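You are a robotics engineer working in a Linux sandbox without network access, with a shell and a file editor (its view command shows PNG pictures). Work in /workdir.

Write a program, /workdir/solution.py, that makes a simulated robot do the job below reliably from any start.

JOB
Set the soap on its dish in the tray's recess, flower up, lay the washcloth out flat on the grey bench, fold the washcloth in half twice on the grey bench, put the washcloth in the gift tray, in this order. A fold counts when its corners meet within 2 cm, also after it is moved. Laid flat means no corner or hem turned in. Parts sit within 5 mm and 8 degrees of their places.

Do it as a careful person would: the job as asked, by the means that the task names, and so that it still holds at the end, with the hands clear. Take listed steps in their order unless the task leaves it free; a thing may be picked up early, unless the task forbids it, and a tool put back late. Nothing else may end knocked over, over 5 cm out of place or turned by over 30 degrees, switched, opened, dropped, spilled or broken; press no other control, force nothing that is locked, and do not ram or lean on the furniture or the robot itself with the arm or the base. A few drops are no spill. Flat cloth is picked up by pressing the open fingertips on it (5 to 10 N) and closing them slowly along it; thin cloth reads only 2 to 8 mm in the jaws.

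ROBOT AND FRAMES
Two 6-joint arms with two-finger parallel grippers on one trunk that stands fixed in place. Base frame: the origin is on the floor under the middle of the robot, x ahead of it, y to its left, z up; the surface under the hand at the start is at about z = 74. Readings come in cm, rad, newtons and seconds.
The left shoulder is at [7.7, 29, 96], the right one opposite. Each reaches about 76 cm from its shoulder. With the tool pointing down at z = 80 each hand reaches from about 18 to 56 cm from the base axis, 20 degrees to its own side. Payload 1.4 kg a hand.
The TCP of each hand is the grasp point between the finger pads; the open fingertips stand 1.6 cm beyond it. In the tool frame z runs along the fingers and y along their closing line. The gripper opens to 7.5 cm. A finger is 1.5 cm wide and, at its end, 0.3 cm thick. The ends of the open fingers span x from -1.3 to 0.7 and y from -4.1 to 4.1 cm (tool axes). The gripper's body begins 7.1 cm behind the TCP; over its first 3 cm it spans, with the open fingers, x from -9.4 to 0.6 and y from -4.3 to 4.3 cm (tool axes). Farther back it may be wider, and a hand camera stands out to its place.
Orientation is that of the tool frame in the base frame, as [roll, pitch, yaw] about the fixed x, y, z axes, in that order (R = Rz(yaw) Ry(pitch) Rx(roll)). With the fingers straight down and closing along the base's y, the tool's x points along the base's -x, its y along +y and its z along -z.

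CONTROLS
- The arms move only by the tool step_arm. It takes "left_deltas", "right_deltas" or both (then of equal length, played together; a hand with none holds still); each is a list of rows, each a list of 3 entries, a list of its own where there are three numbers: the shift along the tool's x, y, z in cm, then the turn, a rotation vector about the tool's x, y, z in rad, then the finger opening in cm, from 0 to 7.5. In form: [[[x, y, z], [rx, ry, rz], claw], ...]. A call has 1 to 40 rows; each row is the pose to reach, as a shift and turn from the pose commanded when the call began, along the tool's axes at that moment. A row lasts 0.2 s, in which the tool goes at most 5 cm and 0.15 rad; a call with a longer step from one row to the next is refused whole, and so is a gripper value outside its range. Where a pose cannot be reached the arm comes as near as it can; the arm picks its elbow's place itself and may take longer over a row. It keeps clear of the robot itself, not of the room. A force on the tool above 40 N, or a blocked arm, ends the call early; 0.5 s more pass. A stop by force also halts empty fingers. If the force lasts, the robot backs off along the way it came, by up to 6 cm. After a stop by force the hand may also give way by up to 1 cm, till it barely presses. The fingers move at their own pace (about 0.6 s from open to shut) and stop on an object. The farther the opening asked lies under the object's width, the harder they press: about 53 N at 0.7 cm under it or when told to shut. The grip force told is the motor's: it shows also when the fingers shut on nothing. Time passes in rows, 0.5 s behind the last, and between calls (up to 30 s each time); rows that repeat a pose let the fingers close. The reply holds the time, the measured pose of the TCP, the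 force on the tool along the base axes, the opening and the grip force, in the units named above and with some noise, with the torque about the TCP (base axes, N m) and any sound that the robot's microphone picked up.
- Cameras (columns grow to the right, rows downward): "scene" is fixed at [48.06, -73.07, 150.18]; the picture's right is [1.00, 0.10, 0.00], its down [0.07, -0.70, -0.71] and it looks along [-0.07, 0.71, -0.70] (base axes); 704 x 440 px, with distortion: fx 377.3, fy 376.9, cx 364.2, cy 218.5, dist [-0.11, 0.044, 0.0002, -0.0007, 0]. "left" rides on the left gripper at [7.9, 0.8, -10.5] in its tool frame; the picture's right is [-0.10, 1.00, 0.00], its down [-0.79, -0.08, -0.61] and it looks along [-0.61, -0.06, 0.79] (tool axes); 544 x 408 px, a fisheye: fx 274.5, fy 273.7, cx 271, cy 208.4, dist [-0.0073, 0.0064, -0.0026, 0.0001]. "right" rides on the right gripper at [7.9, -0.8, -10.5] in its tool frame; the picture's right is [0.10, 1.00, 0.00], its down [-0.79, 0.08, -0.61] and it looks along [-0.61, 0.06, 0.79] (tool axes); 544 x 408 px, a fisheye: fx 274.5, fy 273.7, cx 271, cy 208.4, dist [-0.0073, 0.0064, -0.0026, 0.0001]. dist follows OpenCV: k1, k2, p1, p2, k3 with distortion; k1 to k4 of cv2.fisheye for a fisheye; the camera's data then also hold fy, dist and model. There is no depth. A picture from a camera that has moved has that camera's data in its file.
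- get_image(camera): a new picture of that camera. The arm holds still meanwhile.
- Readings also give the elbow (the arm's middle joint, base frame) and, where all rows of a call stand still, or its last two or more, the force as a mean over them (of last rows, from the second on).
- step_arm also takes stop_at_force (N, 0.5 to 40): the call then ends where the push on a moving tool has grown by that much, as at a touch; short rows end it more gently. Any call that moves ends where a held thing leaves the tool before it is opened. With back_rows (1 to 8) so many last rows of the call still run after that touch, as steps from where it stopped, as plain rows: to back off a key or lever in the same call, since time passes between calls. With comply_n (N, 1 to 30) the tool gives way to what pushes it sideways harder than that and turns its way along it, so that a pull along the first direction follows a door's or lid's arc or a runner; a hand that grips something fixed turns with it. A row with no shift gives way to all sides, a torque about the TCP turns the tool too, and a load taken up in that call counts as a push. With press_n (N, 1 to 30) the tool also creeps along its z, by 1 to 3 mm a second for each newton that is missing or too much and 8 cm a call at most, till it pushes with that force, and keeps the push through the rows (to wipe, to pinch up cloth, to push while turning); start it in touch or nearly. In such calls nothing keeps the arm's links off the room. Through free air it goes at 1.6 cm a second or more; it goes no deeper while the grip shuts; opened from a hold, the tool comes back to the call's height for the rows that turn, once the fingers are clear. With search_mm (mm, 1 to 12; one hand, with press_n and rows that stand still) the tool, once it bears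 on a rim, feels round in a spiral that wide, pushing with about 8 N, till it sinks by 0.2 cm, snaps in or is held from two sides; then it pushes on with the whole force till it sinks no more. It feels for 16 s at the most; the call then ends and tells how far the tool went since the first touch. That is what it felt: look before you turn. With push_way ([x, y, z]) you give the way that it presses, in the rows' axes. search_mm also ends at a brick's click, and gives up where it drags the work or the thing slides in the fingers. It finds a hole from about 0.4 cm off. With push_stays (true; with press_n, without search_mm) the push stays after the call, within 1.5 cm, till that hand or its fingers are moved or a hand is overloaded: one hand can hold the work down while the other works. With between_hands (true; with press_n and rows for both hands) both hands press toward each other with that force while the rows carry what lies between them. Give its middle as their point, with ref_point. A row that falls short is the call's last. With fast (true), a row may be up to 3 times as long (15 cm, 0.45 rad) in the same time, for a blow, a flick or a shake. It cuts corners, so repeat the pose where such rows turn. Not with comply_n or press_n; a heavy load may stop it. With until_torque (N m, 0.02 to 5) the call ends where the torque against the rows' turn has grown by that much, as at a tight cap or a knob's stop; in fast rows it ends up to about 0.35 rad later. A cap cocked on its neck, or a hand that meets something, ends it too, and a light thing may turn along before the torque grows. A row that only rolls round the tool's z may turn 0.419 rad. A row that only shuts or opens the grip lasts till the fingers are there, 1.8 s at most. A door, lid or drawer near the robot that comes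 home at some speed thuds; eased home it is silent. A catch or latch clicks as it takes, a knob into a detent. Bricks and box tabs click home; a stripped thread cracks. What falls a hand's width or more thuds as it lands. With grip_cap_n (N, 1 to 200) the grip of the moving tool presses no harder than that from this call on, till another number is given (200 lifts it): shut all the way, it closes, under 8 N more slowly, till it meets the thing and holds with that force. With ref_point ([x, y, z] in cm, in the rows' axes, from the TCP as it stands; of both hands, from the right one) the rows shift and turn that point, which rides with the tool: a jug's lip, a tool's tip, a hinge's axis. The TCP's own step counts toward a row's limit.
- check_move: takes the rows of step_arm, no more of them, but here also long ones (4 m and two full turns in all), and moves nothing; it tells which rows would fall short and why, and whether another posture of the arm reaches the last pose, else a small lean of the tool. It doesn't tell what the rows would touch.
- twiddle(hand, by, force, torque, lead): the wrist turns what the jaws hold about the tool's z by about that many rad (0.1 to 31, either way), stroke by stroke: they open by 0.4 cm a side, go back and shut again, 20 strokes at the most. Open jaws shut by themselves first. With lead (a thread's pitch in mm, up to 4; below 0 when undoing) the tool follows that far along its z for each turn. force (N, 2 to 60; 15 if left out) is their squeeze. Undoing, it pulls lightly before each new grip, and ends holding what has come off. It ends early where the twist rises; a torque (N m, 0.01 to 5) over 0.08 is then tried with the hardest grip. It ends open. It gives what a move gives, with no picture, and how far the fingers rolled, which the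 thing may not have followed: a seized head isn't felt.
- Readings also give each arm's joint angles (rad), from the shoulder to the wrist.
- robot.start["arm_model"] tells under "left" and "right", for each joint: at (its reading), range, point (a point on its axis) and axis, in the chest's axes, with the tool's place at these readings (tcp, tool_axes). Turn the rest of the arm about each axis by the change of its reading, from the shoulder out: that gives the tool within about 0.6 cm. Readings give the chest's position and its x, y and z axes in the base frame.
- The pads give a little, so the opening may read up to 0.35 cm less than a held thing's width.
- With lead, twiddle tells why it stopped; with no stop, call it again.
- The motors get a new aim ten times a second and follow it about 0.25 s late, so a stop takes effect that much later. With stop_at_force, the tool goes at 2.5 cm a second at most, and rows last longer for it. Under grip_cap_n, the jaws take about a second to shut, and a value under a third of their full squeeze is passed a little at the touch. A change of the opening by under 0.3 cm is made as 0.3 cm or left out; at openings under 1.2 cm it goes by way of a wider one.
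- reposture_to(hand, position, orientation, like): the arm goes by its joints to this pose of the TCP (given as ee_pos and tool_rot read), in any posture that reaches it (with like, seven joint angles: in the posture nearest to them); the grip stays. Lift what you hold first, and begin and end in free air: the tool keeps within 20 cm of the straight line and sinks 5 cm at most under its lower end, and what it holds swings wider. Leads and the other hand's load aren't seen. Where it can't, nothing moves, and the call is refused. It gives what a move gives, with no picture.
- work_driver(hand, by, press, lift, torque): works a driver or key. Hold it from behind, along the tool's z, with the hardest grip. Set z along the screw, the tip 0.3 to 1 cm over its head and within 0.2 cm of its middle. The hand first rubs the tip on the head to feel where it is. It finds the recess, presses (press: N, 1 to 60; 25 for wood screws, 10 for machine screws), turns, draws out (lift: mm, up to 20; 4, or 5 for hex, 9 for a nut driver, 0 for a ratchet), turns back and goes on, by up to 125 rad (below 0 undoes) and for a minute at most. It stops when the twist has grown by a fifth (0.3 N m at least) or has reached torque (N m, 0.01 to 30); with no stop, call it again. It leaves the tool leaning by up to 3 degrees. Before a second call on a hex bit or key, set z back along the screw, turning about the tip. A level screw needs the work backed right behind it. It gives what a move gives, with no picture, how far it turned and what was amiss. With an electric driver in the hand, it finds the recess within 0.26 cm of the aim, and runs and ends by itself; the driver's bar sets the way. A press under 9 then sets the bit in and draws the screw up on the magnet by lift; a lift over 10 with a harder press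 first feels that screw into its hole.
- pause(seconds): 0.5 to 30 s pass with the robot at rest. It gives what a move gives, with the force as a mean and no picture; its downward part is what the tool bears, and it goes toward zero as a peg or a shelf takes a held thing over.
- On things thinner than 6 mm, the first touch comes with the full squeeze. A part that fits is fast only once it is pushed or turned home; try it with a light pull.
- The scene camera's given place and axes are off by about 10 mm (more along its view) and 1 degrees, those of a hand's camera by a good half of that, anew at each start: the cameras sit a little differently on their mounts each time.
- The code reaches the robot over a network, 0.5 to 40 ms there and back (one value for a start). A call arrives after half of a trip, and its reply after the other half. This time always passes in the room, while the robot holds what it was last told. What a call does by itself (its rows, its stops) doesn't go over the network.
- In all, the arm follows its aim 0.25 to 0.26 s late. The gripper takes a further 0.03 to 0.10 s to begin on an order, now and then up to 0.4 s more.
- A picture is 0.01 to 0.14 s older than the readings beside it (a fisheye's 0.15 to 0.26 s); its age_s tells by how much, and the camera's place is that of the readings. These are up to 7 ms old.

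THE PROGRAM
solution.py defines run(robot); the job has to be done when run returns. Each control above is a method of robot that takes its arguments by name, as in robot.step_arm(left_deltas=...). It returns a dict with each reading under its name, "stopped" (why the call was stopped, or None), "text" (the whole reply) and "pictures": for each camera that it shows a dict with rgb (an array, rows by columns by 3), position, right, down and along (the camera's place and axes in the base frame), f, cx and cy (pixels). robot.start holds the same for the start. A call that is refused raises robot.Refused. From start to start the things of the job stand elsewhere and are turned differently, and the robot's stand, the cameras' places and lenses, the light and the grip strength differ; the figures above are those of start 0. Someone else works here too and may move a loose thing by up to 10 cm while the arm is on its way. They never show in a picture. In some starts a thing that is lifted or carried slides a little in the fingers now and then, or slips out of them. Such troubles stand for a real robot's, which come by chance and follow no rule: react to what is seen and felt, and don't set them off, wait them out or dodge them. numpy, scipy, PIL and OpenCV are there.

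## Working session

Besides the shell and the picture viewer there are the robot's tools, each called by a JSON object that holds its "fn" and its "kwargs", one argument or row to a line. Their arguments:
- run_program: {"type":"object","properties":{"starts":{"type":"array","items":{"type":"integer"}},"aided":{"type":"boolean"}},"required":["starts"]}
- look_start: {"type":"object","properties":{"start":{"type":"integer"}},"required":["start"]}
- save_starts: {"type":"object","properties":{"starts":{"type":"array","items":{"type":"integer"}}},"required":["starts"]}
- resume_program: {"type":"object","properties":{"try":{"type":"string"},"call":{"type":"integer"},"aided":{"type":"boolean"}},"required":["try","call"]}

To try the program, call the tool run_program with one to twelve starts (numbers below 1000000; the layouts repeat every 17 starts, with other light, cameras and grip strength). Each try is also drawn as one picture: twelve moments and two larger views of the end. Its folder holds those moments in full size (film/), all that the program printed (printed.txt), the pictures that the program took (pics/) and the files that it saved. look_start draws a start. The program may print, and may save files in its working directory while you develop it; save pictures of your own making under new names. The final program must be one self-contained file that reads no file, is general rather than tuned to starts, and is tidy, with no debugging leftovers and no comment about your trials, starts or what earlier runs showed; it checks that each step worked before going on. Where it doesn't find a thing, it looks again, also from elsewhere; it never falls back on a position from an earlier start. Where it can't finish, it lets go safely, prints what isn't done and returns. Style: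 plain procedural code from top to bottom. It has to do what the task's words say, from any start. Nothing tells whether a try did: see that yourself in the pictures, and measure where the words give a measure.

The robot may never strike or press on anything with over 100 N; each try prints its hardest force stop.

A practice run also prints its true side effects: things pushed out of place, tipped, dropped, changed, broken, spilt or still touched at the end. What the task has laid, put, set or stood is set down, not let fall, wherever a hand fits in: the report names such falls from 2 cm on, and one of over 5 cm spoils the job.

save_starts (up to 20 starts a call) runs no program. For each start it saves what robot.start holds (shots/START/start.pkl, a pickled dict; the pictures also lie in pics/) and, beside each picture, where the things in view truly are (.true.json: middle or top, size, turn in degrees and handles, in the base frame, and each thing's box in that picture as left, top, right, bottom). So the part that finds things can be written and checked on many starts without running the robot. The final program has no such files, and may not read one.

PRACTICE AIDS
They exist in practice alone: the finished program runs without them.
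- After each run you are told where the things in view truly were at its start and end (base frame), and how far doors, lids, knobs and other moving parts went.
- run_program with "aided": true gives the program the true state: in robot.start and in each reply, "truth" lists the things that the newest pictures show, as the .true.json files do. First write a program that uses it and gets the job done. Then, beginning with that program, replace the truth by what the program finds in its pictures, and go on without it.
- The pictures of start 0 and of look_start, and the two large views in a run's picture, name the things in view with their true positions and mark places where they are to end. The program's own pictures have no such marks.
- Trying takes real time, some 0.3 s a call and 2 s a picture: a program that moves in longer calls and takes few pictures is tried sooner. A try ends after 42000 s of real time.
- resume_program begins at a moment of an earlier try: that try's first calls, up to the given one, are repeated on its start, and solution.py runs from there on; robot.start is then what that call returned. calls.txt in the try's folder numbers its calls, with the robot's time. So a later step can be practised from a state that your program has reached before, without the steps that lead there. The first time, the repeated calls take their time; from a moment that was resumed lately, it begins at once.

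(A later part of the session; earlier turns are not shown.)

View /workdir/viz/a.png

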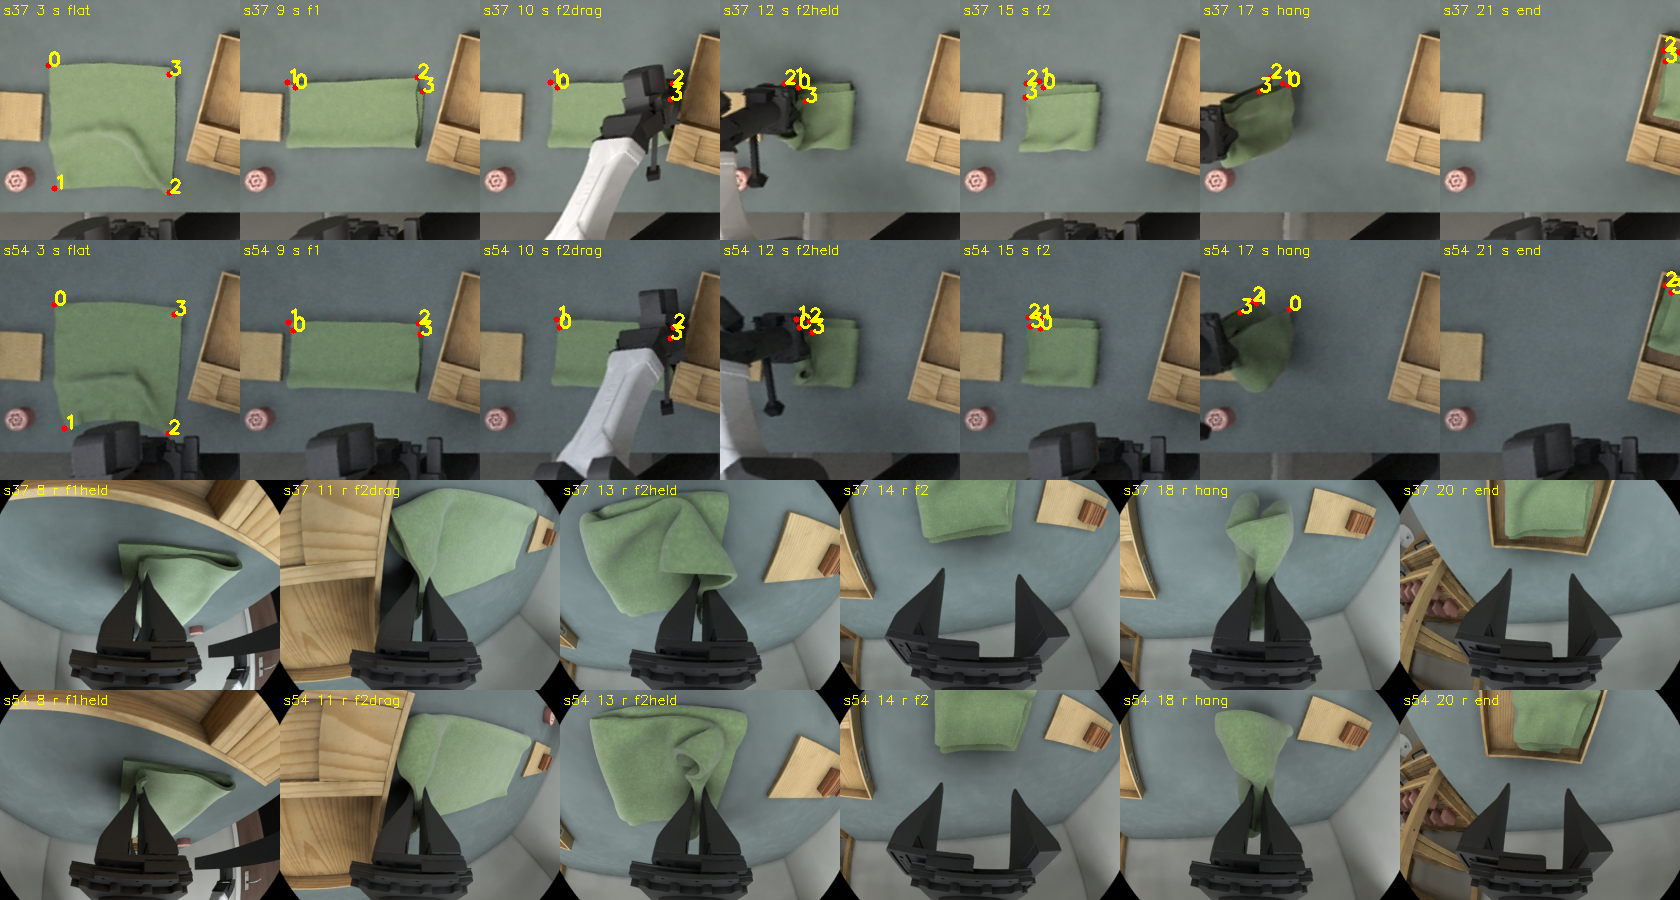

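```bash
cd /workdir && ls && ls src dev && wc -l src/* dev/*.py
```

```text
dev
mont.py
pics
runs
shots
solution.py
src
start0
viz
dev:
a1.py
a2.py
a3.py
a4.py
a5.py
c1.py
c2.py
c2x.py
c3.py
c3x.py
c4.py
c4x.py
cal_0.pkl
cal_9.pkl
cam.py
cx.py
e1.py
e2.py
e3.py
harness.py
kin.py
lg.py
lib0.py
mk.py
off.py
sheet.py
show.py
sm.py
t_cal.py
t_cal2.py
t_cal3.py

src:
10_head.py
20_arm.py
30_cam.py
40_cal.py
60_cloth.py
    43 src/10_head.py
   331 src/20_arm.py
   210 src/30_cam.py
   150 src/40_cal.py
    46 src/60_cloth.py
    22 dev/a1.py
    70 dev/a2.py
    22 dev/a3.py
    21 dev/a4.py
    17 dev/a5.py
    39 dev/c1.py
    79 dev/c2.py
    22 dev/c2x.py
    98 dev/c3.py
    28 dev/c3x.py
   111 dev/c4.py
    34 dev/c4x.py
    62 dev/cam.py
    77 dev/cx.py
    24 dev/e1.py
    24 dev/e2.py
    29 dev/e3.py
    59 dev/harness.py
    23 dev/kin.py
     9 dev/lg.py
    96 dev/lib0.py
    11 dev/mk.py
    24 dev/off.py
    21 dev/sheet.py
    12 dev/show.py
    11 dev/sm.py
    23 dev/t_cal.py
    46 dev/t_cal2.py
    18 dev/t_cal3.py
  1912 total
```

```bash
cd /workdir && cat src/10_head.py src/20_arm.py
```

```text
"""Packs a gift tray: dish into the recess, soap onto the dish, washcloth spread, folded twice, laid in.

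Lengths are in cm, angles of poses in degrees. A pose is [x, y, z, yaw, pitch, roll, opening] of the
point between the fingertips; yaw 0 closes along the base's y, pitch leans the tips forward.
"""
import cv2
import numpy as np
from scipy.ndimage import gaussian_filter1d, map_coordinates
from scipy.optimize import least_squares
from scipy.spatial.transform import Rotation

HANDS = ("left", "right")
SIDE = {"left": 1.0, "right": -1.0}
UP = np.array([0.0, 0.0, 1.0])
OPEN = 7.5
BENCH_Z = 74.0

# The arm's links and the joint ranges that plans keep to (azimuth, shoulder, elbow, three of the wrist).
SHOULDER_OUT, UPPER_ARM, FOREARM, ELBOW_BEND = 2.0, 26.4, 25.224, 0.2402
WRIST_LINK, TOOL_ASIDE, TOOL_LENGTH = 7.4, 4.4, 16.63
JOINT_LOW = np.array([-2.0, -1.40, 0.75, -1.48, -1.40, -2.0])
JOINT_HIGH = np.array([2.0, 1.95, 2.90, 1.48, 1.40, 2.0])
HOME_JOINTS = np.array([0.0, 0.75, 1.55, 0.84, 0.0, 0.0])
FINGERTIP = np.array([0.45, 0.0, 1.6])
FINGERTIP_SPAN = 7.84

# The things' sizes; places on the tray are given along its length, from its middle.
TRAY_SIZE = np.array([29.6, 21.2, 3.4])
BOARD_SIZE = np.array([22.0, 11.0, 0.9])
RECESS_AT, RECESS_FLOOR = -10.35, 2.9
COMPARTMENT_AT, COMPARTMENT_FLOOR, DIVIDER_AT = 4.2, 0.6, -5.8
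DISH_SIZE = np.array([5.6, 8.6, 2.5])
DISH_BASE, DISH_SLATS, DISH_BAR = 1.5, 1.9, 1.1
SOAP_RADIUS, SOAP_HEIGHT = 2.5, 2.4

state = {}
arms = {}
world = {}


class GiveUp(Exception):
    """A step could not be done."""


# ---------------------------------------------------------------- geometry

def spin(vector):
    return Rotation.from_rotvec(vector).as_matrix()


def spin_of(matrix):
    return Rotation.from_matrix(matrix).as_rotvec()


def yawed(degrees):
    return spin(UP * np.radians(degrees))


def heading(vector):
    return np.degrees(np.arctan2(vector[1], vector[0]))


def towards(degrees):
    return np.array([np.cos(np.radians(degrees)), np.sin(np.radians(degrees))])


def wrap(degrees, period=360.0):
    return (degrees + period / 2) % period - period / 2


def length(vector):
    return np.linalg.norm(vector, axis=-1)


def unit(vector):
    return vector / (length(vector)[..., None] + 1e-9)


def tool_axes(yaw, pitch, roll):
    lean = Rotation.from_euler("xyz", [roll, -pitch, yaw], degrees=True).as_matrix()
    return lean @ np.diag([-1.0, 1.0, -1.0])


def tool_angles(axes):
    roll, pitch, yaw = Rotation.from_matrix(axes @ np.diag([-1.0, 1.0, -1.0])).as_euler("xyz", degrees=True)
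    return np.array([yaw, -pitch, roll])


def outward(hand, place):
    """The heading from the arm's shoulder to a place."""
    return heading(np.asarray(place)[:2] - arms[hand]["base"][:2])


def forward_kinematics(hand, joints):
    azimuth, shoulder, elbow, pitch, swing, roll = (np.asarray(joints)[..., i, None] for i in range(6))
    out = np.concatenate([np.cos(azimuth), np.sin(azimuth), 0 * azimuth], -1)
    lean, forearm = np.pi - shoulder - elbow - pitch, shoulder + elbow - ELBOW_BEND
    link = np.sin(lean) * out - np.cos(lean) * UP
    hinge = np.cos(lean) * out + np.sin(lean) * UP
    wrist = (arms[hand]["base"] + WRIST_LINK * link
             + (SHOULDER_OUT + UPPER_ARM * np.sin(shoulder) + FOREARM * np.sin(forearm)) * out
             + (UPPER_ARM * np.cos(shoulder) + FOREARM * np.cos(forearm)) * UP)
    z = np.cos(swing) * link + np.sin(swing) * np.cross(UP, out)
    x = -np.cos(roll) * hinge - np.sin(roll) * np.cross(hinge, z)
    return wrist + TOOL_ASIDE * x + TOOL_LENGTH * z, np.stack([x, np.cross(z, x), z], -1)


def inverse_kinematics(hand, place, axes):
    x, z = axes[:, 0], axes[:, 2]
    wrist = place - TOOL_ASIDE * x - TOOL_LENGTH * z - arms[hand]["base"]
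    azimuth = np.arctan2(wrist[1], wrist[0])
    out = np.array([np.cos(azimuth), np.sin(azimuth), 0.0])
    lean = np.arctan2(z @ out, -z[2])
    far = wrist @ out - SHOULDER_OUT - WRIST_LINK * np.sin(lean)
    high = wrist[2] + WRIST_LINK * np.cos(lean)
    bend = np.arccos(np.clip((far ** 2 + high ** 2 - UPPER_ARM ** 2 - FOREARM ** 2) / (2 * UPPER_ARM * FOREARM), -1, 1))
    shoulder = np.arctan2(far, high) - np.arctan2(FOREARM * np.sin(bend), UPPER_ARM + FOREARM * np.cos(bend))
    hinge = np.cos(lean) * out + np.sin(lean) * UP
    return np.array([azimuth, shoulder, bend + ELBOW_BEND, np.pi - lean - shoulder - bend - ELBOW_BEND,
                     np.arcsin(z[1] * out[0] - z[0] * out[1]), np.arctan2(-x @ np.cross(hinge, z), -x @ hinge)])


def joint_error(joints, errors):
    """True less read joint angles: a constant offset and a sag under the arm's weight."""
    _, shoulder, elbow, pitch, swing, _ = np.moveaxis(np.asarray(joints), -1, 0)
    at_wrist = np.sin(shoulder + elbow + pitch) * np.cos(swing)
    at_elbow = at_wrist + 2.6 * np.sin(shoulder + elbow - ELBOW_BEND)
    at_swing = np.cos(shoulder + elbow + pitch) * np.sin(swing)
    load = np.stack([at_elbow + 4 * np.sin(shoulder), at_elbow, at_wrist, at_swing], -1)
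    none = 0 * load[..., :1]
    return errors[:6] + np.concatenate([none, load * errors[6:10], none], -1)


def base_error(hand, errors):
    """The tilt and shift of the whole arm, the shift being given for the tool in its home posture."""
    tilt, home = spin(np.r_[errors[13:15], 0.0]), HOME_JOINTS
    read, bent = forward_kinematics(hand, np.array([home, home + joint_error(home, errors)]))[0]
    return tilt, read + errors[10:13] - tilt @ bent


def true_kinematics(hand, joints, errors):
    tilt, shift = base_error(hand, errors)
    place, axes = forward_kinematics(hand, joints + joint_error(joints, errors))
    return tilt @ place + shift, tilt @ axes


def set_errors(hand, errors):
    arms[hand].update(errors=errors, base_error=base_error(hand, errors))


def read_tool(hand):
    readings = state["readings"]
    return np.array(readings[hand + "_ee_pos"]), Rotation.from_euler("xyz", readings[hand + "_tool_rot"]).as_matrix()


def read_joints(hand):
    return inverse_kinematics(hand, *read_tool(hand))


def true_tool(hand):
    """Where the fingertips are now, and the tool's axes, with the arm's errors taken out."""
    place, axes = true_kinematics(hand, read_joints(hand), arms[hand]["errors"])
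    return place + axes @ arms[hand]["tip"], axes


def true_pose(hand):
    place, axes = true_tool(hand)
    return np.r_[place, tool_angles(axes), arms[hand]["aim"][6]]


def joints_for(hand, pose, lean=0.0):
    """The joint readings that bring the fingertips to a pose, leant outward by so many degrees."""
    along = towards(outward(hand, pose))
    axes = spin(np.radians(lean) * np.array([along[1], -along[0], 0.0])) @ tool_axes(*pose[3:6])
    tilt, shift = arms[hand]["base_error"]
    joints = inverse_kinematics(hand, (pose[:3] - axes @ arms[hand]["tip"] - shift) @ tilt, tilt.T @ axes)
    return joints - joint_error(joints - joint_error(joints, arms[hand]["errors"]), arms[hand]["errors"])


def reachable(hand, pose, lean=0.0, margin=0.0):
    joints = joints_for(hand, np.asarray(pose, float), lean)
    return bool(np.all(joints > JOINT_LOW + margin) and np.all(joints < JOINT_HIGH - margin))


def needed_lean(hand, pose):
    """The least outward lean with which the arm reaches a pose, or None."""
    for lean in range(0, 95, 5):
        if reachable(hand, pose, lean):
            low, high = max(lean - 5.0, 0.0), float(lean)
            while high - low > 0.2:
                middle = (low + high) / 2
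                low, high = (low, middle) if reachable(hand, pose, middle) else (middle, high)
            return high
    return None


def pitched(hand, pose, most=40):
    """The pose with the least further pitch that the arm reaches it with, or None."""
    for pitch in np.arange(pose[4], most + 0.1, 2.0):
        trial = np.r_[pose[:4], pitch, pose[5:]]
        if reachable(hand, trial, margin=0.02):
            return trial
    return None


def raised(pose, height):
    return pose + np.r_[0, 0, height, 0, 0, 0, 0]


def opened(pose, opening):
    return np.r_[pose[:6], opening]


# ---------------------------------------------------------------- motion

def begin(robot):
    state.update(robot=robot, readings=dict(robot.start), bench_tint={})
    world.clear()
    chest = np.array(robot.start["chest position"])
    for hand in HANDS:
        points = np.array(robot.start["arm_model"][hand]["point"])
        arms[hand] = {"base": np.round(chest + [points[0, 0], points[0, 1], points[1, 2]], 1),
                      "tip": FINGERTIP, "aim": np.r_[np.zeros(6), robot.start[hand + "_finger_gap"]]}
        set_errors(hand, ERROR_MEAN)
        take_bearings(hand)


def take_bearings(hand):
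    """Goes on from the measured pose, where the commanded one is not known."""
    arms[hand].update(sent=read_tool(hand), aim=true_pose(hand))


def aim_of(hand):
    return arms[hand]["aim"].copy()


def opening_of(hand):
    return state["readings"][hand + "_finger_gap"]


def line(start, goal, step=4.0):
    """Rows from one pose to another, at most a step apart."""
    change = goal - start
    count = int(np.ceil(max(length(change[:3]) / step, np.abs(change[3:6]).sum() / (1.7 * max(step, 2.0)), 1.0)))
    return [start + change * (i + 1) / count for i in range(count)]


def through(start, goals, step=4.0):
    rows = []
    for goal in goals:
        rows += line(rows[-1] if rows else start, goal, step)
    return rows


def stretched(rows, start, count):
    """The same path in so many rows."""
    path = np.array([start] + list(rows))
    at = np.linspace(0, len(rows), count + 1)[1:]
    return list(np.array([np.interp(at, np.arange(len(path)), column) for column in path.T]).T)


def commands_for(paths):
    """Turns poses into the arms' own terms, with rows put in where a step would be too long."""
    count = max(len(rows) for rows in paths.values())
    joints = {}
    for hand, rows in paths.items():
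        joints[hand] = [np.r_[inverse_kinematics(hand, *arms[hand]["sent"]), arms[hand]["aim"][6]]]
        for pose in stretched(rows, arms[hand]["aim"], count):
            lean = needed_lean(hand, pose)
            if lean is None:
                raise GiveUp(f"the {hand} hand does not reach {np.round(pose[:4])}")
            joints[hand].append(np.r_[joints_for(hand, pose, lean), pose[6]])
    parts = np.ones(count)
    for hand in paths:
        places, axes = forward_kinematics(hand, np.array(joints[hand])[:, :6])
        turns = length(spin_of(axes[1:] @ axes[:-1].transpose(0, 2, 1)))
        bends = np.abs(np.diff(joints[hand], axis=0))[:, :6].max(1)
        parts = np.ceil(np.max([parts, turns / 0.13, bends / 0.16, length(np.diff(places, axis=0)) / 4.6], 0))
    at = np.concatenate([i + np.arange(1, n + 1) / n for i, n in enumerate(parts)])
    commands = {}
    for hand in paths:
        rows = np.array([np.interp(at, np.arange(count + 1), column) for column in np.array(joints[hand]).T]).T
        commands[hand] = (*forward_kinematics(hand, rows[:, :6]), rows[:, 6])
    return commands


def play(paths, **options):
    """Runs rows of poses for one hand or both. Returns why the arm stopped early, or None."""
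    commands = commands_for(paths)
    count = len(next(iter(commands.values()))[2])
    size = 40 if options else 20
    for first in range(0, count, size):
        deltas = {}
        for hand, (places, axes, openings) in commands.items():
            place, frame = arms[hand]["sent"]
            span = range(first, min(first + size, count))
            deltas[hand + "_deltas"] = [[((places[i] - place) @ frame).round(2).tolist(),
                                         spin_of(frame.T @ axes[i]).round(4).tolist(),
                                         float(openings[i].clip(0, OPEN).round(2))] for i in span]
            arms[hand]["sent"] = places[span[-1]], axes[span[-1]]
            arms[hand]["aim"] = opened(paths[hand][-1], openings[span[-1]])
        reply = state["robot"].step_arm(**deltas, **options)
        state["readings"].update(reply)
        if reply["stopped"]:
            for hand in paths:
                take_bearings(hand)
            return reply["stopped"]
    return None


def move(hand, *goals, step=4.0, **options):
    return play({hand: through(aim_of(hand), goals, step)}, **options)


def move_both(goals, step=4.0):
    return play({hand: line(aim_of(hand), goal, step) for hand, goal in goals.items()})


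def set_opening(hand, opening, **options):
    return play({hand: [opened(aim_of(hand), opening)]}, **options)


def come_to_rest(hand):
    for _ in range(4):
        before = read_joints(hand)
        state["readings"].update(state["robot"].pause(seconds=0.5))
        if np.abs(read_joints(hand) - before).max() < 0.02:
            break


def settle(hand, goal, within=0.15, tries=3):
    """Moves to a pose in free air and works off what the joints' friction leaves."""
    move(hand, goal, step=2.0)
    for _ in range(tries):
        miss = goal[:3] - true_tool(hand)[0]
        if length(miss) < within:
            break
        move(hand, aim_of(hand) + np.r_[0.8 * miss, 0, 0, 0, 0])


def press(hand, force, rows, **options):
    """Pushes straight down with a force while the hand goes through these rows."""
    down = (-UP @ arms[hand]["sent"][1]).tolist()
    play({hand: rows}, press_n=force, push_way=down, **options)
    take_bearings(hand)
    place, axes = arms[hand]["sent"]
    arms[hand]["sent"] = place - UP * force / 12.0, axes
    arms[hand]["aim"][2] -= force / 12.0


def lift_off(hand, height, step=1.0):
    """Rises from a touch, after which the arm's command is known again."""
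    move(hand, raised(aim_of(hand), height), step=step)
    place, axes = read_tool(hand)
    arms[hand].update(sent=(place, axes), aim=true_pose(hand))


def rest_pose(hand):
    return np.array([25.0, 28.0 * SIDE[hand], 98.0, 0.0, 0.0, 0.0, arms[hand]["aim"][6]])


def travel(hand, goal, height=86.0):
    """Goes to a pose by way of a height that clears all that lies on the bench."""
    start = aim_of(hand)
    legs = [raised(start, height - start[2])] if start[2] < height - 0.5 else []
    legs += [raised(goal, height - goal[2])] if goal[2] < height - 0.5 else []
    return move(hand, *legs, goal)


def park(*hands):
    for hand in hands:
        if length(aim_of(hand)[:3] - rest_pose(hand)[:3]) > 1.0:
            travel(hand, rest_pose(hand))
```

```bash
cd /workdir && cat src/30_cam.py src/40_cal.py src/60_cloth.py
```

```text
# ---------------------------------------------------------------- pictures

def to_pixels(lens, points):
    """Pixels of points given in the camera's own axes."""
    k = lens["dist"]
    if lens["model"] == "fisheye":
        radius = np.hypot(points[..., 0], points[..., 1]) + 1e-9
        angle = np.arctan2(radius, points[..., 2])
        square = angle ** 2
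        scale = angle * (1 + square * (k[0] + square * (k[1] + square * (k[2] + square * k[3])))) / radius
        x, y = points[..., 0] * scale, points[..., 1] * scale
    else:
        depth = np.maximum(points[..., 2], 1e-3)
        a, b = np.clip(points[..., 0] / depth, -2, 2), np.clip(points[..., 1] / depth, -2, 2)
        square = a * a + b * b
        scale = 1 + square * (k[0] + square * (k[1] + square * k[4]))
        x = a * scale + 2 * k[2] * a * b + k[3] * (square + 2 * a * a)
        y = b * scale + k[2] * (square + 2 * b * b) + 2 * k[3] * a * b
    return np.stack([lens["f"] * x + lens["cx"], lens["fy"] * y + lens["cy"]], -1)


def project(view, points):
    return to_pixels(view, (np.asarray(points) - view["eye"]) @ view["frame"])


def sight_lines(view, pixels):
    """The directions, in the base frame, that pixels look along."""
    pixels = np.asarray(pixels, np.float64)
    matrix = np.array([[view["f"], 0, view["cx"]], [0, view["fy"], view["cy"]], [0, 0, 1]])
    undistort = cv2.fisheye.undistortPoints if view["model"] == "fisheye" else cv2.undistortPoints
    flat = undistort(pixels.reshape(-1, 1, 2), matrix, np.array(view["dist"], np.float64)).reshape(-1, 2)
    return (unit(np.c_[flat, np.ones(len(flat))]) @ view["frame"].T).reshape(pixels.shape[:-1] + (3,))


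def on_level(view, pixels, z):
    lines = sight_lines(view, pixels)
    return view["eye"] + lines * ((z - view["eye"][2]) / np.minimum(lines[..., 2:], -1e-3))


def sample(image, pixels):
    return map_coordinates(image, [pixels[..., 1], pixels[..., 0]], order=1, mode="nearest")


def in_picture(view, pixels, border=3):
    height, width = view["gray"].shape
    return ((pixels[..., 0] > border) & (pixels[..., 0] < width - 1 - border)
            & (pixels[..., 1] > border) & (pixels[..., 1] < height - 1 - border))


def camera_errors(camera):
    return state.get("scene_errors", np.zeros(6)) if camera == "scene" else arms[camera]["errors"]


def camera_place(view, errors):
    """A camera's true place and axes, given the errors of its mount and of the arm that carries it."""
    eye, frame = view["mount"]
    eye, frame = eye + errors[-6:-3], spin(errors[-3:]) @ frame
    if view["camera"] == "scene":
        return eye, frame
    place, axes = true_kinematics(view["camera"], view["joints"], errors)
    return place + axes @ eye, axes @ frame


def make_view(camera, picture):
    """A picture with its camera's true place and its colours as tints against the bench's."""
    view = {key: picture[key] for key in ("f", "fy", "cx", "cy", "dist", "model")}
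    eye = np.array(picture["position"])
    frame = spin(spin_of(np.array([picture["right"], picture["down"], picture["along"]]).T))
    view.update(camera=camera, mount=(eye, frame))
    if camera != "scene":
        place, axes = read_tool(camera)
        mount = arms[camera].setdefault("mount", ((eye - place) @ axes, axes.T @ frame))
        view.update(mount=mount, joints=read_joints(camera), opening=opening_of(camera))
    view["eye"], view["frame"] = camera_place(view, camera_errors(camera))
    rgb = picture["rgb"].astype(np.float32)
    smooth = np.log(cv2.GaussianBlur(rgb, (0, 0), 0.8) + 5)
    tint = smooth[..., :2] - smooth[..., 1:]
    gray = rgb.mean(2)
    if camera not in state["bench_tint"]:
        state["bench_tint"][camera] = bench_tint(tint, gray)
    bench = state["bench_tint"][camera]
    red, yellow = tint[..., 0] - bench[0], tint[..., 1] - bench[1]
    view.update(rgb=rgb * np.exp([-bench[0], 0, bench[1]]).astype(np.float32), gray=gray, red=red, yellow=yellow)
    view["wood"] = (red > 0.12) & (yellow > 0.16) & (gray > 25)
    view["cloth"] = (red < 0.07) & (yellow > 0.14) & (gray > 20) & (rgb[..., 0] < 248)
    view["pink"] = (red > 0.22) & (yellow < 0.11) & (gray > 35)
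    dark = (cv2.GaussianBlur(gray, (0, 0), 1.0) < 68) & (yellow < 0.14) & (red < 0.25)
    view["dark"] = cv2.dilate(dark.astype(np.uint8), np.ones((5, 5), np.uint8))
    return view


def bench_tint(tint, gray):
    """The bench is the greenest of the large grey areas."""
    grey = tint[(gray > 70) & (gray < 235) & (np.abs(tint[..., 1] - 0.04) < 0.12) & (np.abs(tint[..., 0] + 0.05) < 0.2)]
    greenest = grey[grey[:, 0] < np.percentile(grey[:, 0], 10) + 0.04]
    return np.median(greenest, 0)


def look(camera):
    if camera != "scene":
        come_to_rest(camera)
    return make_view(camera, state["robot"].get_image(camera=camera)["pictures"][camera])


def top_view(view, layer, grid, z):
    """A layer of a picture as it lies on a level; where the picture does not reach it is NaN."""
    pixels = project(view, np.dstack([grid, np.full(grid.shape[:2], z)])).astype(np.float32)
    return cv2.remap(np.asarray(layer, np.float32), pixels[..., 0], pixels[..., 1], cv2.INTER_LINEAR,
                     borderValue=(np.nan,) * 3)


def make_grid(low, high, cell):
    return np.dstack(np.meshgrid(np.arange(low[0], high[0], cell), np.arange(low[1], high[1], cell), indexing="ij"))


# ---------------------------------------------------------------- boxes and their outlines

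def placed(place, points):
    """Points of a thing that stands at [x, y, z of its foot, yaw], in the base frame."""
    return np.asarray(points) @ yawed(place[3]).T + place[:3]


def box_outline(size, eye, step):
    """Points on a box's outline as seen from an eye (in the box's axes), with the edges' directions."""
    half, middle = size / 2, UP * size[2] / 2
    eye = eye - middle
    points, directions = [], []
    for a in range(3):
        b, c = (a + 1) % 3, (a + 2) % 3
        for sign_b, sign_c in ((1, 1), (1, -1), (-1, 1), (-1, -1)):
            if (sign_b * eye[b] > half[b]) != (sign_c * eye[c] > half[c]):
                edge = np.zeros((max(int((size[a] - 0.6) / step), 1), 3))
                edge[:, a] = np.linspace(-1, 1, len(edge) + 2)[1:-1] * (half[a] - 0.2)
                edge[:, b], edge[:, c] = sign_b * half[b], sign_c * half[c]
                points.append(edge + middle)
                directions.append(np.tile(np.eye(3)[a], (len(edge), 1)))
    return np.vstack(points), np.vstack(directions)


def outline_in(view, place, size, step=0.8):
    """A box's outline points, their pixels and the outward normals there."""
    points, directions = box_outline(size, (view["eye"] - place[:3]) @ yawed(place[3]), step)
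    pixels = project(view, placed(place, points))
    along = unit(project(view, placed(place, points + 0.05 * directions)) - pixels)
    normals = np.c_[along[:, 1], -along[:, 0]]
    inward = project(view, placed(place, points + 0.02 * (UP * size[2] / 2 - points))) - pixels
    return points, pixels, normals * -np.sign((inward * normals).sum(1, keepdims=True))


def steepest_fall(layer, pixels, normals, reach, allowed=None):
    """Along each normal, the pixel where a layer falls most steeply, and by how much a pixel."""
    steps = np.arange(-reach - 2, reach + 2.01, 0.5)
    probes = pixels[:, None] + steps[None, :, None] * normals[:, None]
    fall = -2 * gaussian_filter1d(sample(layer, probes), 2, axis=1, order=1)
    merit = fall * (1 - 0.3 * np.abs(steps) / (reach + 2))
    if allowed is not None:
        merit = merit * allowed(probes, normals[:, None])
    rows, best = np.arange(len(pixels)), merit.argmax(1).clip(1, len(steps) - 2)
    before, peak, after = (fall[rows, best + i] for i in (-1, 0, 1))
    shift = np.clip(0.5 * (before - after) / np.minimum(before - 2 * peak + after, -1e-6), -1, 1)
    return probes[rows, best] + 0.5 * shift[:, None] * normals, merit[rows, best]


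def wood_edges(view, place, size, reach):
    """The outline points of a wooden box that are seen, with their normals and the pixels found."""
    points, pixels, normals = outline_in(view, place, size)
    wood = view["wood"].astype(np.float32)
    found, merit = steepest_fall(
        view["rgb"][..., 0] - view["rgb"][..., 2], pixels, normals, reach,
        lambda probes, out: (sample(wood, probes + 4 * out) < 0.5) & (sample(wood, probes - 2 * out) > 0.5))
    good = (merit > 4) & in_picture(view, pixels) & in_picture(view, found) & (sample(view["dark"], found) == 0)
    return points[good], normals[good], found[good]


def find_box(views, size, avoid=None):
    """Searches the bench for a wooden box: wood inside its rim and none outside. Gives its place and score."""
    cell, band = 0.5, 1.5
    grid = make_grid((5, -75), (90, 70), cell)
    wood = sum(np.nan_to_num(top_view(view, view["wood"], grid, BENCH_Z + 0.7 * size[2]), nan=0.3) for view in views)
    wood = wood / len(views) * (length(np.abs(grid) - [6, 20]) < 75)
    if avoid is not None:
        wood[(np.abs((grid - avoid[:2]) @ yawed(avoid[3])[:2, :2]) < TRAY_SIZE[:2] / 2 + 4).all(2)] = 0
    patch = make_grid((-23, -23), (23 + cell / 2,) * 2, cell)
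    best = (None, -np.inf)
    for yaw in range(-90, 90, 3):
        beyond = (np.abs(patch @ yawed(yaw)[:2, :2]) - size[:2] / 2).max(2)
        inside, outside = beyond < -0.5, (beyond > 0.8) & (beyond < 0.8 + 2 * band)
        kernel = (inside / inside.sum() - outside / outside.sum()).astype(np.float32)
        scores = cv2.filter2D(wood, -1, kernel, borderType=cv2.BORDER_CONSTANT)
        at = np.unravel_index(scores.argmax(), scores.shape)
        if scores[at] > best[1]:
            best = np.r_[grid[at], BENCH_Z, yaw], scores[at]
    return best


def refine_box(views, place, size, reaches=(12, 6, 3)):
    """Fits a wooden box's place on the bench to its outline. Gives the place and the share of it that fits."""
    def misses(change, edges):
        trial = place + np.insert(change, 2, 0)
        return np.concatenate([((project(view, placed(trial, points)) - found) * normals).sum(1)
                               for view, (points, normals, found) in zip(views, edges)] + [0.01 * change])

    for reach in reaches:
        edges = [wood_edges(view, place, size, reach) for view in views]
        fit = least_squares(misses, np.zeros(3), args=(edges,), loss="cauchy", f_scale=max(0.7, reach / 5))
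        place = place + np.insert(fit.x, 2, 0)
    whole = sum(len(outline_in(view, place, size)[0]) for view in views)
    return place, np.sum(np.abs(fit.fun[:-3]) < 1.5) / whole


# ---------------------------------------------------------------- calibration

# Expected errors of an arm: six joint offsets, four sags, its shift and tilt, its camera's shift and turn.
ERROR_MEAN = np.r_[np.zeros(6), 0.002, -0.003, 0.011, 0.008, np.zeros(4), -0.015, np.zeros(6)]
ERROR_SPREAD = np.r_[0.007, 0.018, 0.018, 0.07, 0.03, 0.06, 0.003, 0.006, 0.012, 0.01,
                     [0.6] * 3, 0.006, 0.012, [0.6] * 3, [0.007] * 3]
SCENE_SPREAD = np.r_[[1.2] * 3, [0.015] * 3]

# Views of a wooden box: yaw against the arm's heading, pitch, roll and the camera's distance.
SURVEY = ((0, 5, 0, 33), (75, 5, 12, 27), (30, 20, -12, 28), (0, -5, 0, 23), (-30, 20, 12, 25), (-75, 5, -12, 27))


def viewing_pose(hand, target, yaw, pitch, roll, distance):
    """A pose from which the hand's camera has a target in the part of its picture clear of the fingers."""
    axes = tool_axes(outward(hand, target) + yaw, pitch, roll)
    eye = target[:3] - distance * axes @ [-0.28, 0, 0.96]
    tip = eye - axes @ ([7.9, 0, -10.5] - FINGERTIP)
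    tip = np.clip(tip, [24, -46, 84], [70, max(30.0, target[1]), 108])
    return np.r_[tip, outward(hand, tip) + yaw, pitch, roll, arms[hand]["aim"][6]]


def rough_wrist_offsets(hand, views, boxes):
    """The offsets of the wrist's joints that best bring the boxes' outlines onto the wood's."""
    blurred = [cv2.GaussianBlur(view["wood"].astype(np.float32), (0, 0), 4) for view in views]
    outlines = [[(placed(place, points), normals) for place, size in boxes
                 for points, _, normals in [outline_in(view, place, size, 1.5)]] for view in views]

    def score(errors):
        total = 0.0
        for view, wood, outline in zip(views, blurred, outlines):
            eye, frame = camera_place(view, errors)
            for points, normals in outline:
                pixels = to_pixels(view, (points - eye) @ frame)
                contrast = sample(wood, pixels - 7 * normals) - sample(wood, pixels + 7 * normals)
                total += contrast @ in_picture(view, pixels)
        return total

    errors = arms[hand]["errors"].copy()
    for joint in (3, 4, 5, 3, 4, 5):
        trials = [np.r_[errors[:joint], offset, errors[joint + 1:]] for offset in np.arange(-0.16, 0.161, 0.01)]
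        errors = max(trials, key=score)
    return errors


def adjust(views, boxes):
    """Fits the errors of arms and cameras, and the boxes' places, to the outlines in all the views."""
    spans = {"left": slice(0, 21), "right": slice(21, 42), "scene": slice(42, 48)}
    mean = np.r_[ERROR_MEAN, ERROR_MEAN, np.zeros(6 + 3 * len(boxes))]
    spread = np.r_[ERROR_SPREAD, ERROR_SPREAD, SCENE_SPREAD, [3.0, 3.0, 5.0] * len(boxes)]
    values = np.r_[arms["left"]["errors"], arms["right"]["errors"], camera_errors("scene"), mean[48:]]

    def box_places(values):
        return [place + np.insert(values[48 + 3 * i:51 + 3 * i], 2, 0) for i, (place, _) in enumerate(boxes)]

    def view_misses(view, edges, values):
        eye, frame = camera_place(view, values[spans[view["camera"]]])
        return np.concatenate([((to_pixels(view, (placed(place, points) - eye) @ frame) - found) * normals).sum(1)
                               for place, (points, normals, found) in zip(box_places(values), edges)])

    for reach in (20, 14, 10, 6, 4, 3, 3, 3):
        normal, gradient, fitting = np.diag(spread ** -2), (values - mean) / spread ** 2, []
        for view in views:
            view["eye"], view["frame"] = camera_place(view, values[spans[view["camera"]]])
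            edges = [wood_edges(view, place, size, reach) for place, (_, size) in zip(box_places(values), boxes)]
            misses = view_misses(view, edges, values)
            slopes = np.zeros((len(misses), len(values)))
            for i in np.r_[np.arange(48)[spans[view["camera"]]], 48:len(values)]:
                slopes[:, i] = (view_misses(view, edges, values + 1e-4 * np.eye(len(values))[i]) - misses) / 1e-4
            weights = 0.25 / (1 + (misses / (reach / 3)) ** 2) / max(1.0, reach / 4)
            normal += slopes.T @ (weights[:, None] * slopes)
            gradient += slopes.T @ (weights * misses)
            fitting.append(np.sum(np.abs(misses) < 1.5) / max(len(misses), 20))
        values = values - np.linalg.solve(normal, gradient)
    for hand in HANDS:
        set_errors(hand, values[spans[hand]])
    state["scene_errors"] = values[spans["scene"]]
    for view in views:
        view["eye"], view["frame"] = camera_place(view, camera_errors(view["camera"]))
    return box_places(values), np.array(fitting)


def find_fingertips(hand, views):
    """Measures the point between the fingertips in the tool's axes, from views with the fingers open."""
    stack = np.percentile([view["gray"] / np.median(view["gray"][:150]) for view in views], 70, axis=0)
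    eye, frame = views[0]["mount"]
    errors = arms[hand]["errors"]
    camera = dict(views[0], eye=eye + errors[-6:-3], frame=spin(errors[-3:]) @ frame)
    arms[hand]["fingers"] = cv2.dilate((stack < 0.62).astype(np.uint8), np.ones((5, 5), np.uint8))
    tips = []
    for side in (-1, 1):
        left, top = (project(camera, FINGERTIP + [0, side * FINGERTIP_SPAN / 2, 0]) - [35, 35]).astype(int)
        patch = cv2.resize(stack[top:top + 75, left:left + 70].astype(np.float32), None, fx=4, fy=4,
                           interpolation=cv2.INTER_CUBIC)
        level = (np.percentile(patch, 2) + np.median(patch)) / 2
        _, labels, stats, _ = cv2.connectedComponentsWithStats((patch < level).astype(np.uint8))
        rows, columns = np.nonzero(labels == 1 + stats[1:, cv2.CC_STAT_AREA].argmax())
        end = rows < rows.min() + 12
        tips.append((np.array([columns[end].mean(), rows.min() + 1.0]) + 0.5) / 4 - 0.5 + [left, top])
    first, second = sight_lines(camera, tips)
    far_first, far_second = np.linalg.lstsq(np.c_[-first, second], [0, FINGERTIP_SPAN, 0], rcond=None)[0]
    return camera["eye"] + (far_first * first + far_second * second) / 2


def survey_boxes():
    """Finds the tray and the board roughly: from the fixed camera, and failing that from the hands."""
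    views = [look("scene")]
    for attempt in range(3):
        tray, tray_score = find_box(views, TRAY_SIZE)
        board, board_score = find_box(views, BOARD_SIZE, avoid=tray)
        if min(tray_score, board_score) > 0.5:
            break
        move_both({hand: np.r_[28 + 6 * attempt, 24 * SIDE[hand], 106, 0, 15, 0, OPEN] for hand in HANDS})
        views = [look(hand) for hand in HANDS]
    if tray_score < 0.35:
        raise GiveUp("the tray was not found")
    boxes = [(tray, TRAY_SIZE)] + [(board, BOARD_SIZE)] * int(board_score > 0.35)
    return [(refine_box(views, place, size)[0], size) for place, size in boxes]


def calibrate():
    """Learns how arms and cameras err by looking at the tray and the board from many postures."""
    move_both({hand: opened(rest_pose(hand), OPEN) for hand in HANDS})
    for _ in range(3):
        boxes = survey_boxes()
        views = [look("scene")]
        middle = (boxes[0][0] + boxes[-1][0]) / 2
        for hand in HANDS:
            own = max((place for place, _ in boxes), key=lambda place: place[1] * SIDE[hand])
            poses = [viewing_pose(hand, own, *angles) for angles in SURVEY]
            poses += [np.r_[middle[0] + ahead, middle[1] + aside * SIDE[hand], z, yaw * SIDE[hand], pitch, 0, OPEN]
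                      for ahead, aside, z, yaw, pitch in ((-2, 8, 86, -10, 10), (-6, -4, 92, -50, 15), (-10, 6, 103, -15, 12))]
            own_views = []
            for pose in poses:
                if needed_lean(hand, pose) is not None and not move(hand, pose):
                    own_views.append(look(hand))
            park(hand)
            set_errors(hand, rough_wrist_offsets(hand, own_views, boxes))
            views += own_views
        places, fitting = adjust(views, boxes)
        if np.mean(fitting > 0.6) > 0.75:
            break
    else:
        raise GiveUp("the cameras' views of the tray do not agree")
    world.update(tray=places[0], board=places[1] if len(places) > 1 else None)
    for hand in HANDS:
        arms[hand]["tip"] = find_fingertips(hand, [view for view in views if view["camera"] == hand])
        arms[hand]["aim"] = true_pose(hand)
    return views


# ---------------------------------------------------------------- seeing the cloth

CLOTH_Z = BENCH_Z + 0.3
CLOTH_CELL = 0.2


def cloth_map(views):
    """The bench seen from above: the grid, where the cloth lies, and where no view reaches."""
    grid = make_grid((10, -50), (85, 50), CLOTH_CELL)
    layers = np.array([top_view(view, np.where(view["dark"] > 0, np.nan, view["cloth"]), grid, CLOTH_Z) for view in views])
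    unseen = np.isnan(layers).all(0)
    mask = (np.nan_to_num(layers, nan=1.0).min(0) > 0.5) & ~unseen
    mask = cv2.morphologyEx(mask.astype(np.uint8), cv2.MORPH_CLOSE, np.ones((3, 3), np.uint8))
    mask = cv2.morphologyEx(mask, cv2.MORPH_OPEN, np.ones((2, 2), np.uint8))
    count, labels, stats, _ = cv2.connectedComponentsWithStats(mask)
    mask = labels == 1 + stats[1:, cv2.CC_STAT_AREA].argmax() if count > 1 else mask > 0
    return grid, mask, unseen


def outline_of(grid, mask):
    """A patch's outline, counter-clockwise, a point every quarter centimetre."""
    contour = max(cv2.findContours(mask.astype(np.uint8), cv2.RETR_EXTERNAL, cv2.CHAIN_APPROX_NONE)[0], key=len)[:, 0]
    points = gaussian_filter1d(grid[contour[:, 1], contour[:, 0]], 1.5, axis=0, mode="wrap")
    way = np.r_[0, np.cumsum(length(np.diff(points, axis=0)))]
    return np.array([np.interp(np.arange(0, way[-1], 0.25), way, column) for column in points.T]).T


# ---------------------------------------------------------------- handling the cloth

def pinch(hand, place, yaw, opening=3.5, force=7):
    """Presses the open fingertips on the cloth and closes them along it. Tells whether they hold it."""
    pose = pitched(hand, np.r_[place[:2], CLOTH_Z, yaw, 0, 0, opening])
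    if pose is None:
        return False
    travel(hand, raised(pose, 4), height=82)
    settle(hand, raised(pose, 1.0), within=0.25, tries=2)
    press(hand, force, [opening] * 8 + list(np.arange(opening - 0.5, 0, -0.5)) + [0] * 3)
    lift_off(hand, 2.0)
    return opening_of(hand) > 0.12


def let_go(hands, opening=3.0):
    """Opens the fingers close above the bench and rises."""
    play({hand: [opened(aim_of(hand), opening)] * 2 for hand in hands})
    move_both({hand: raised(aim_of(hand), 7) for hand in hands}, step=2.0)
```

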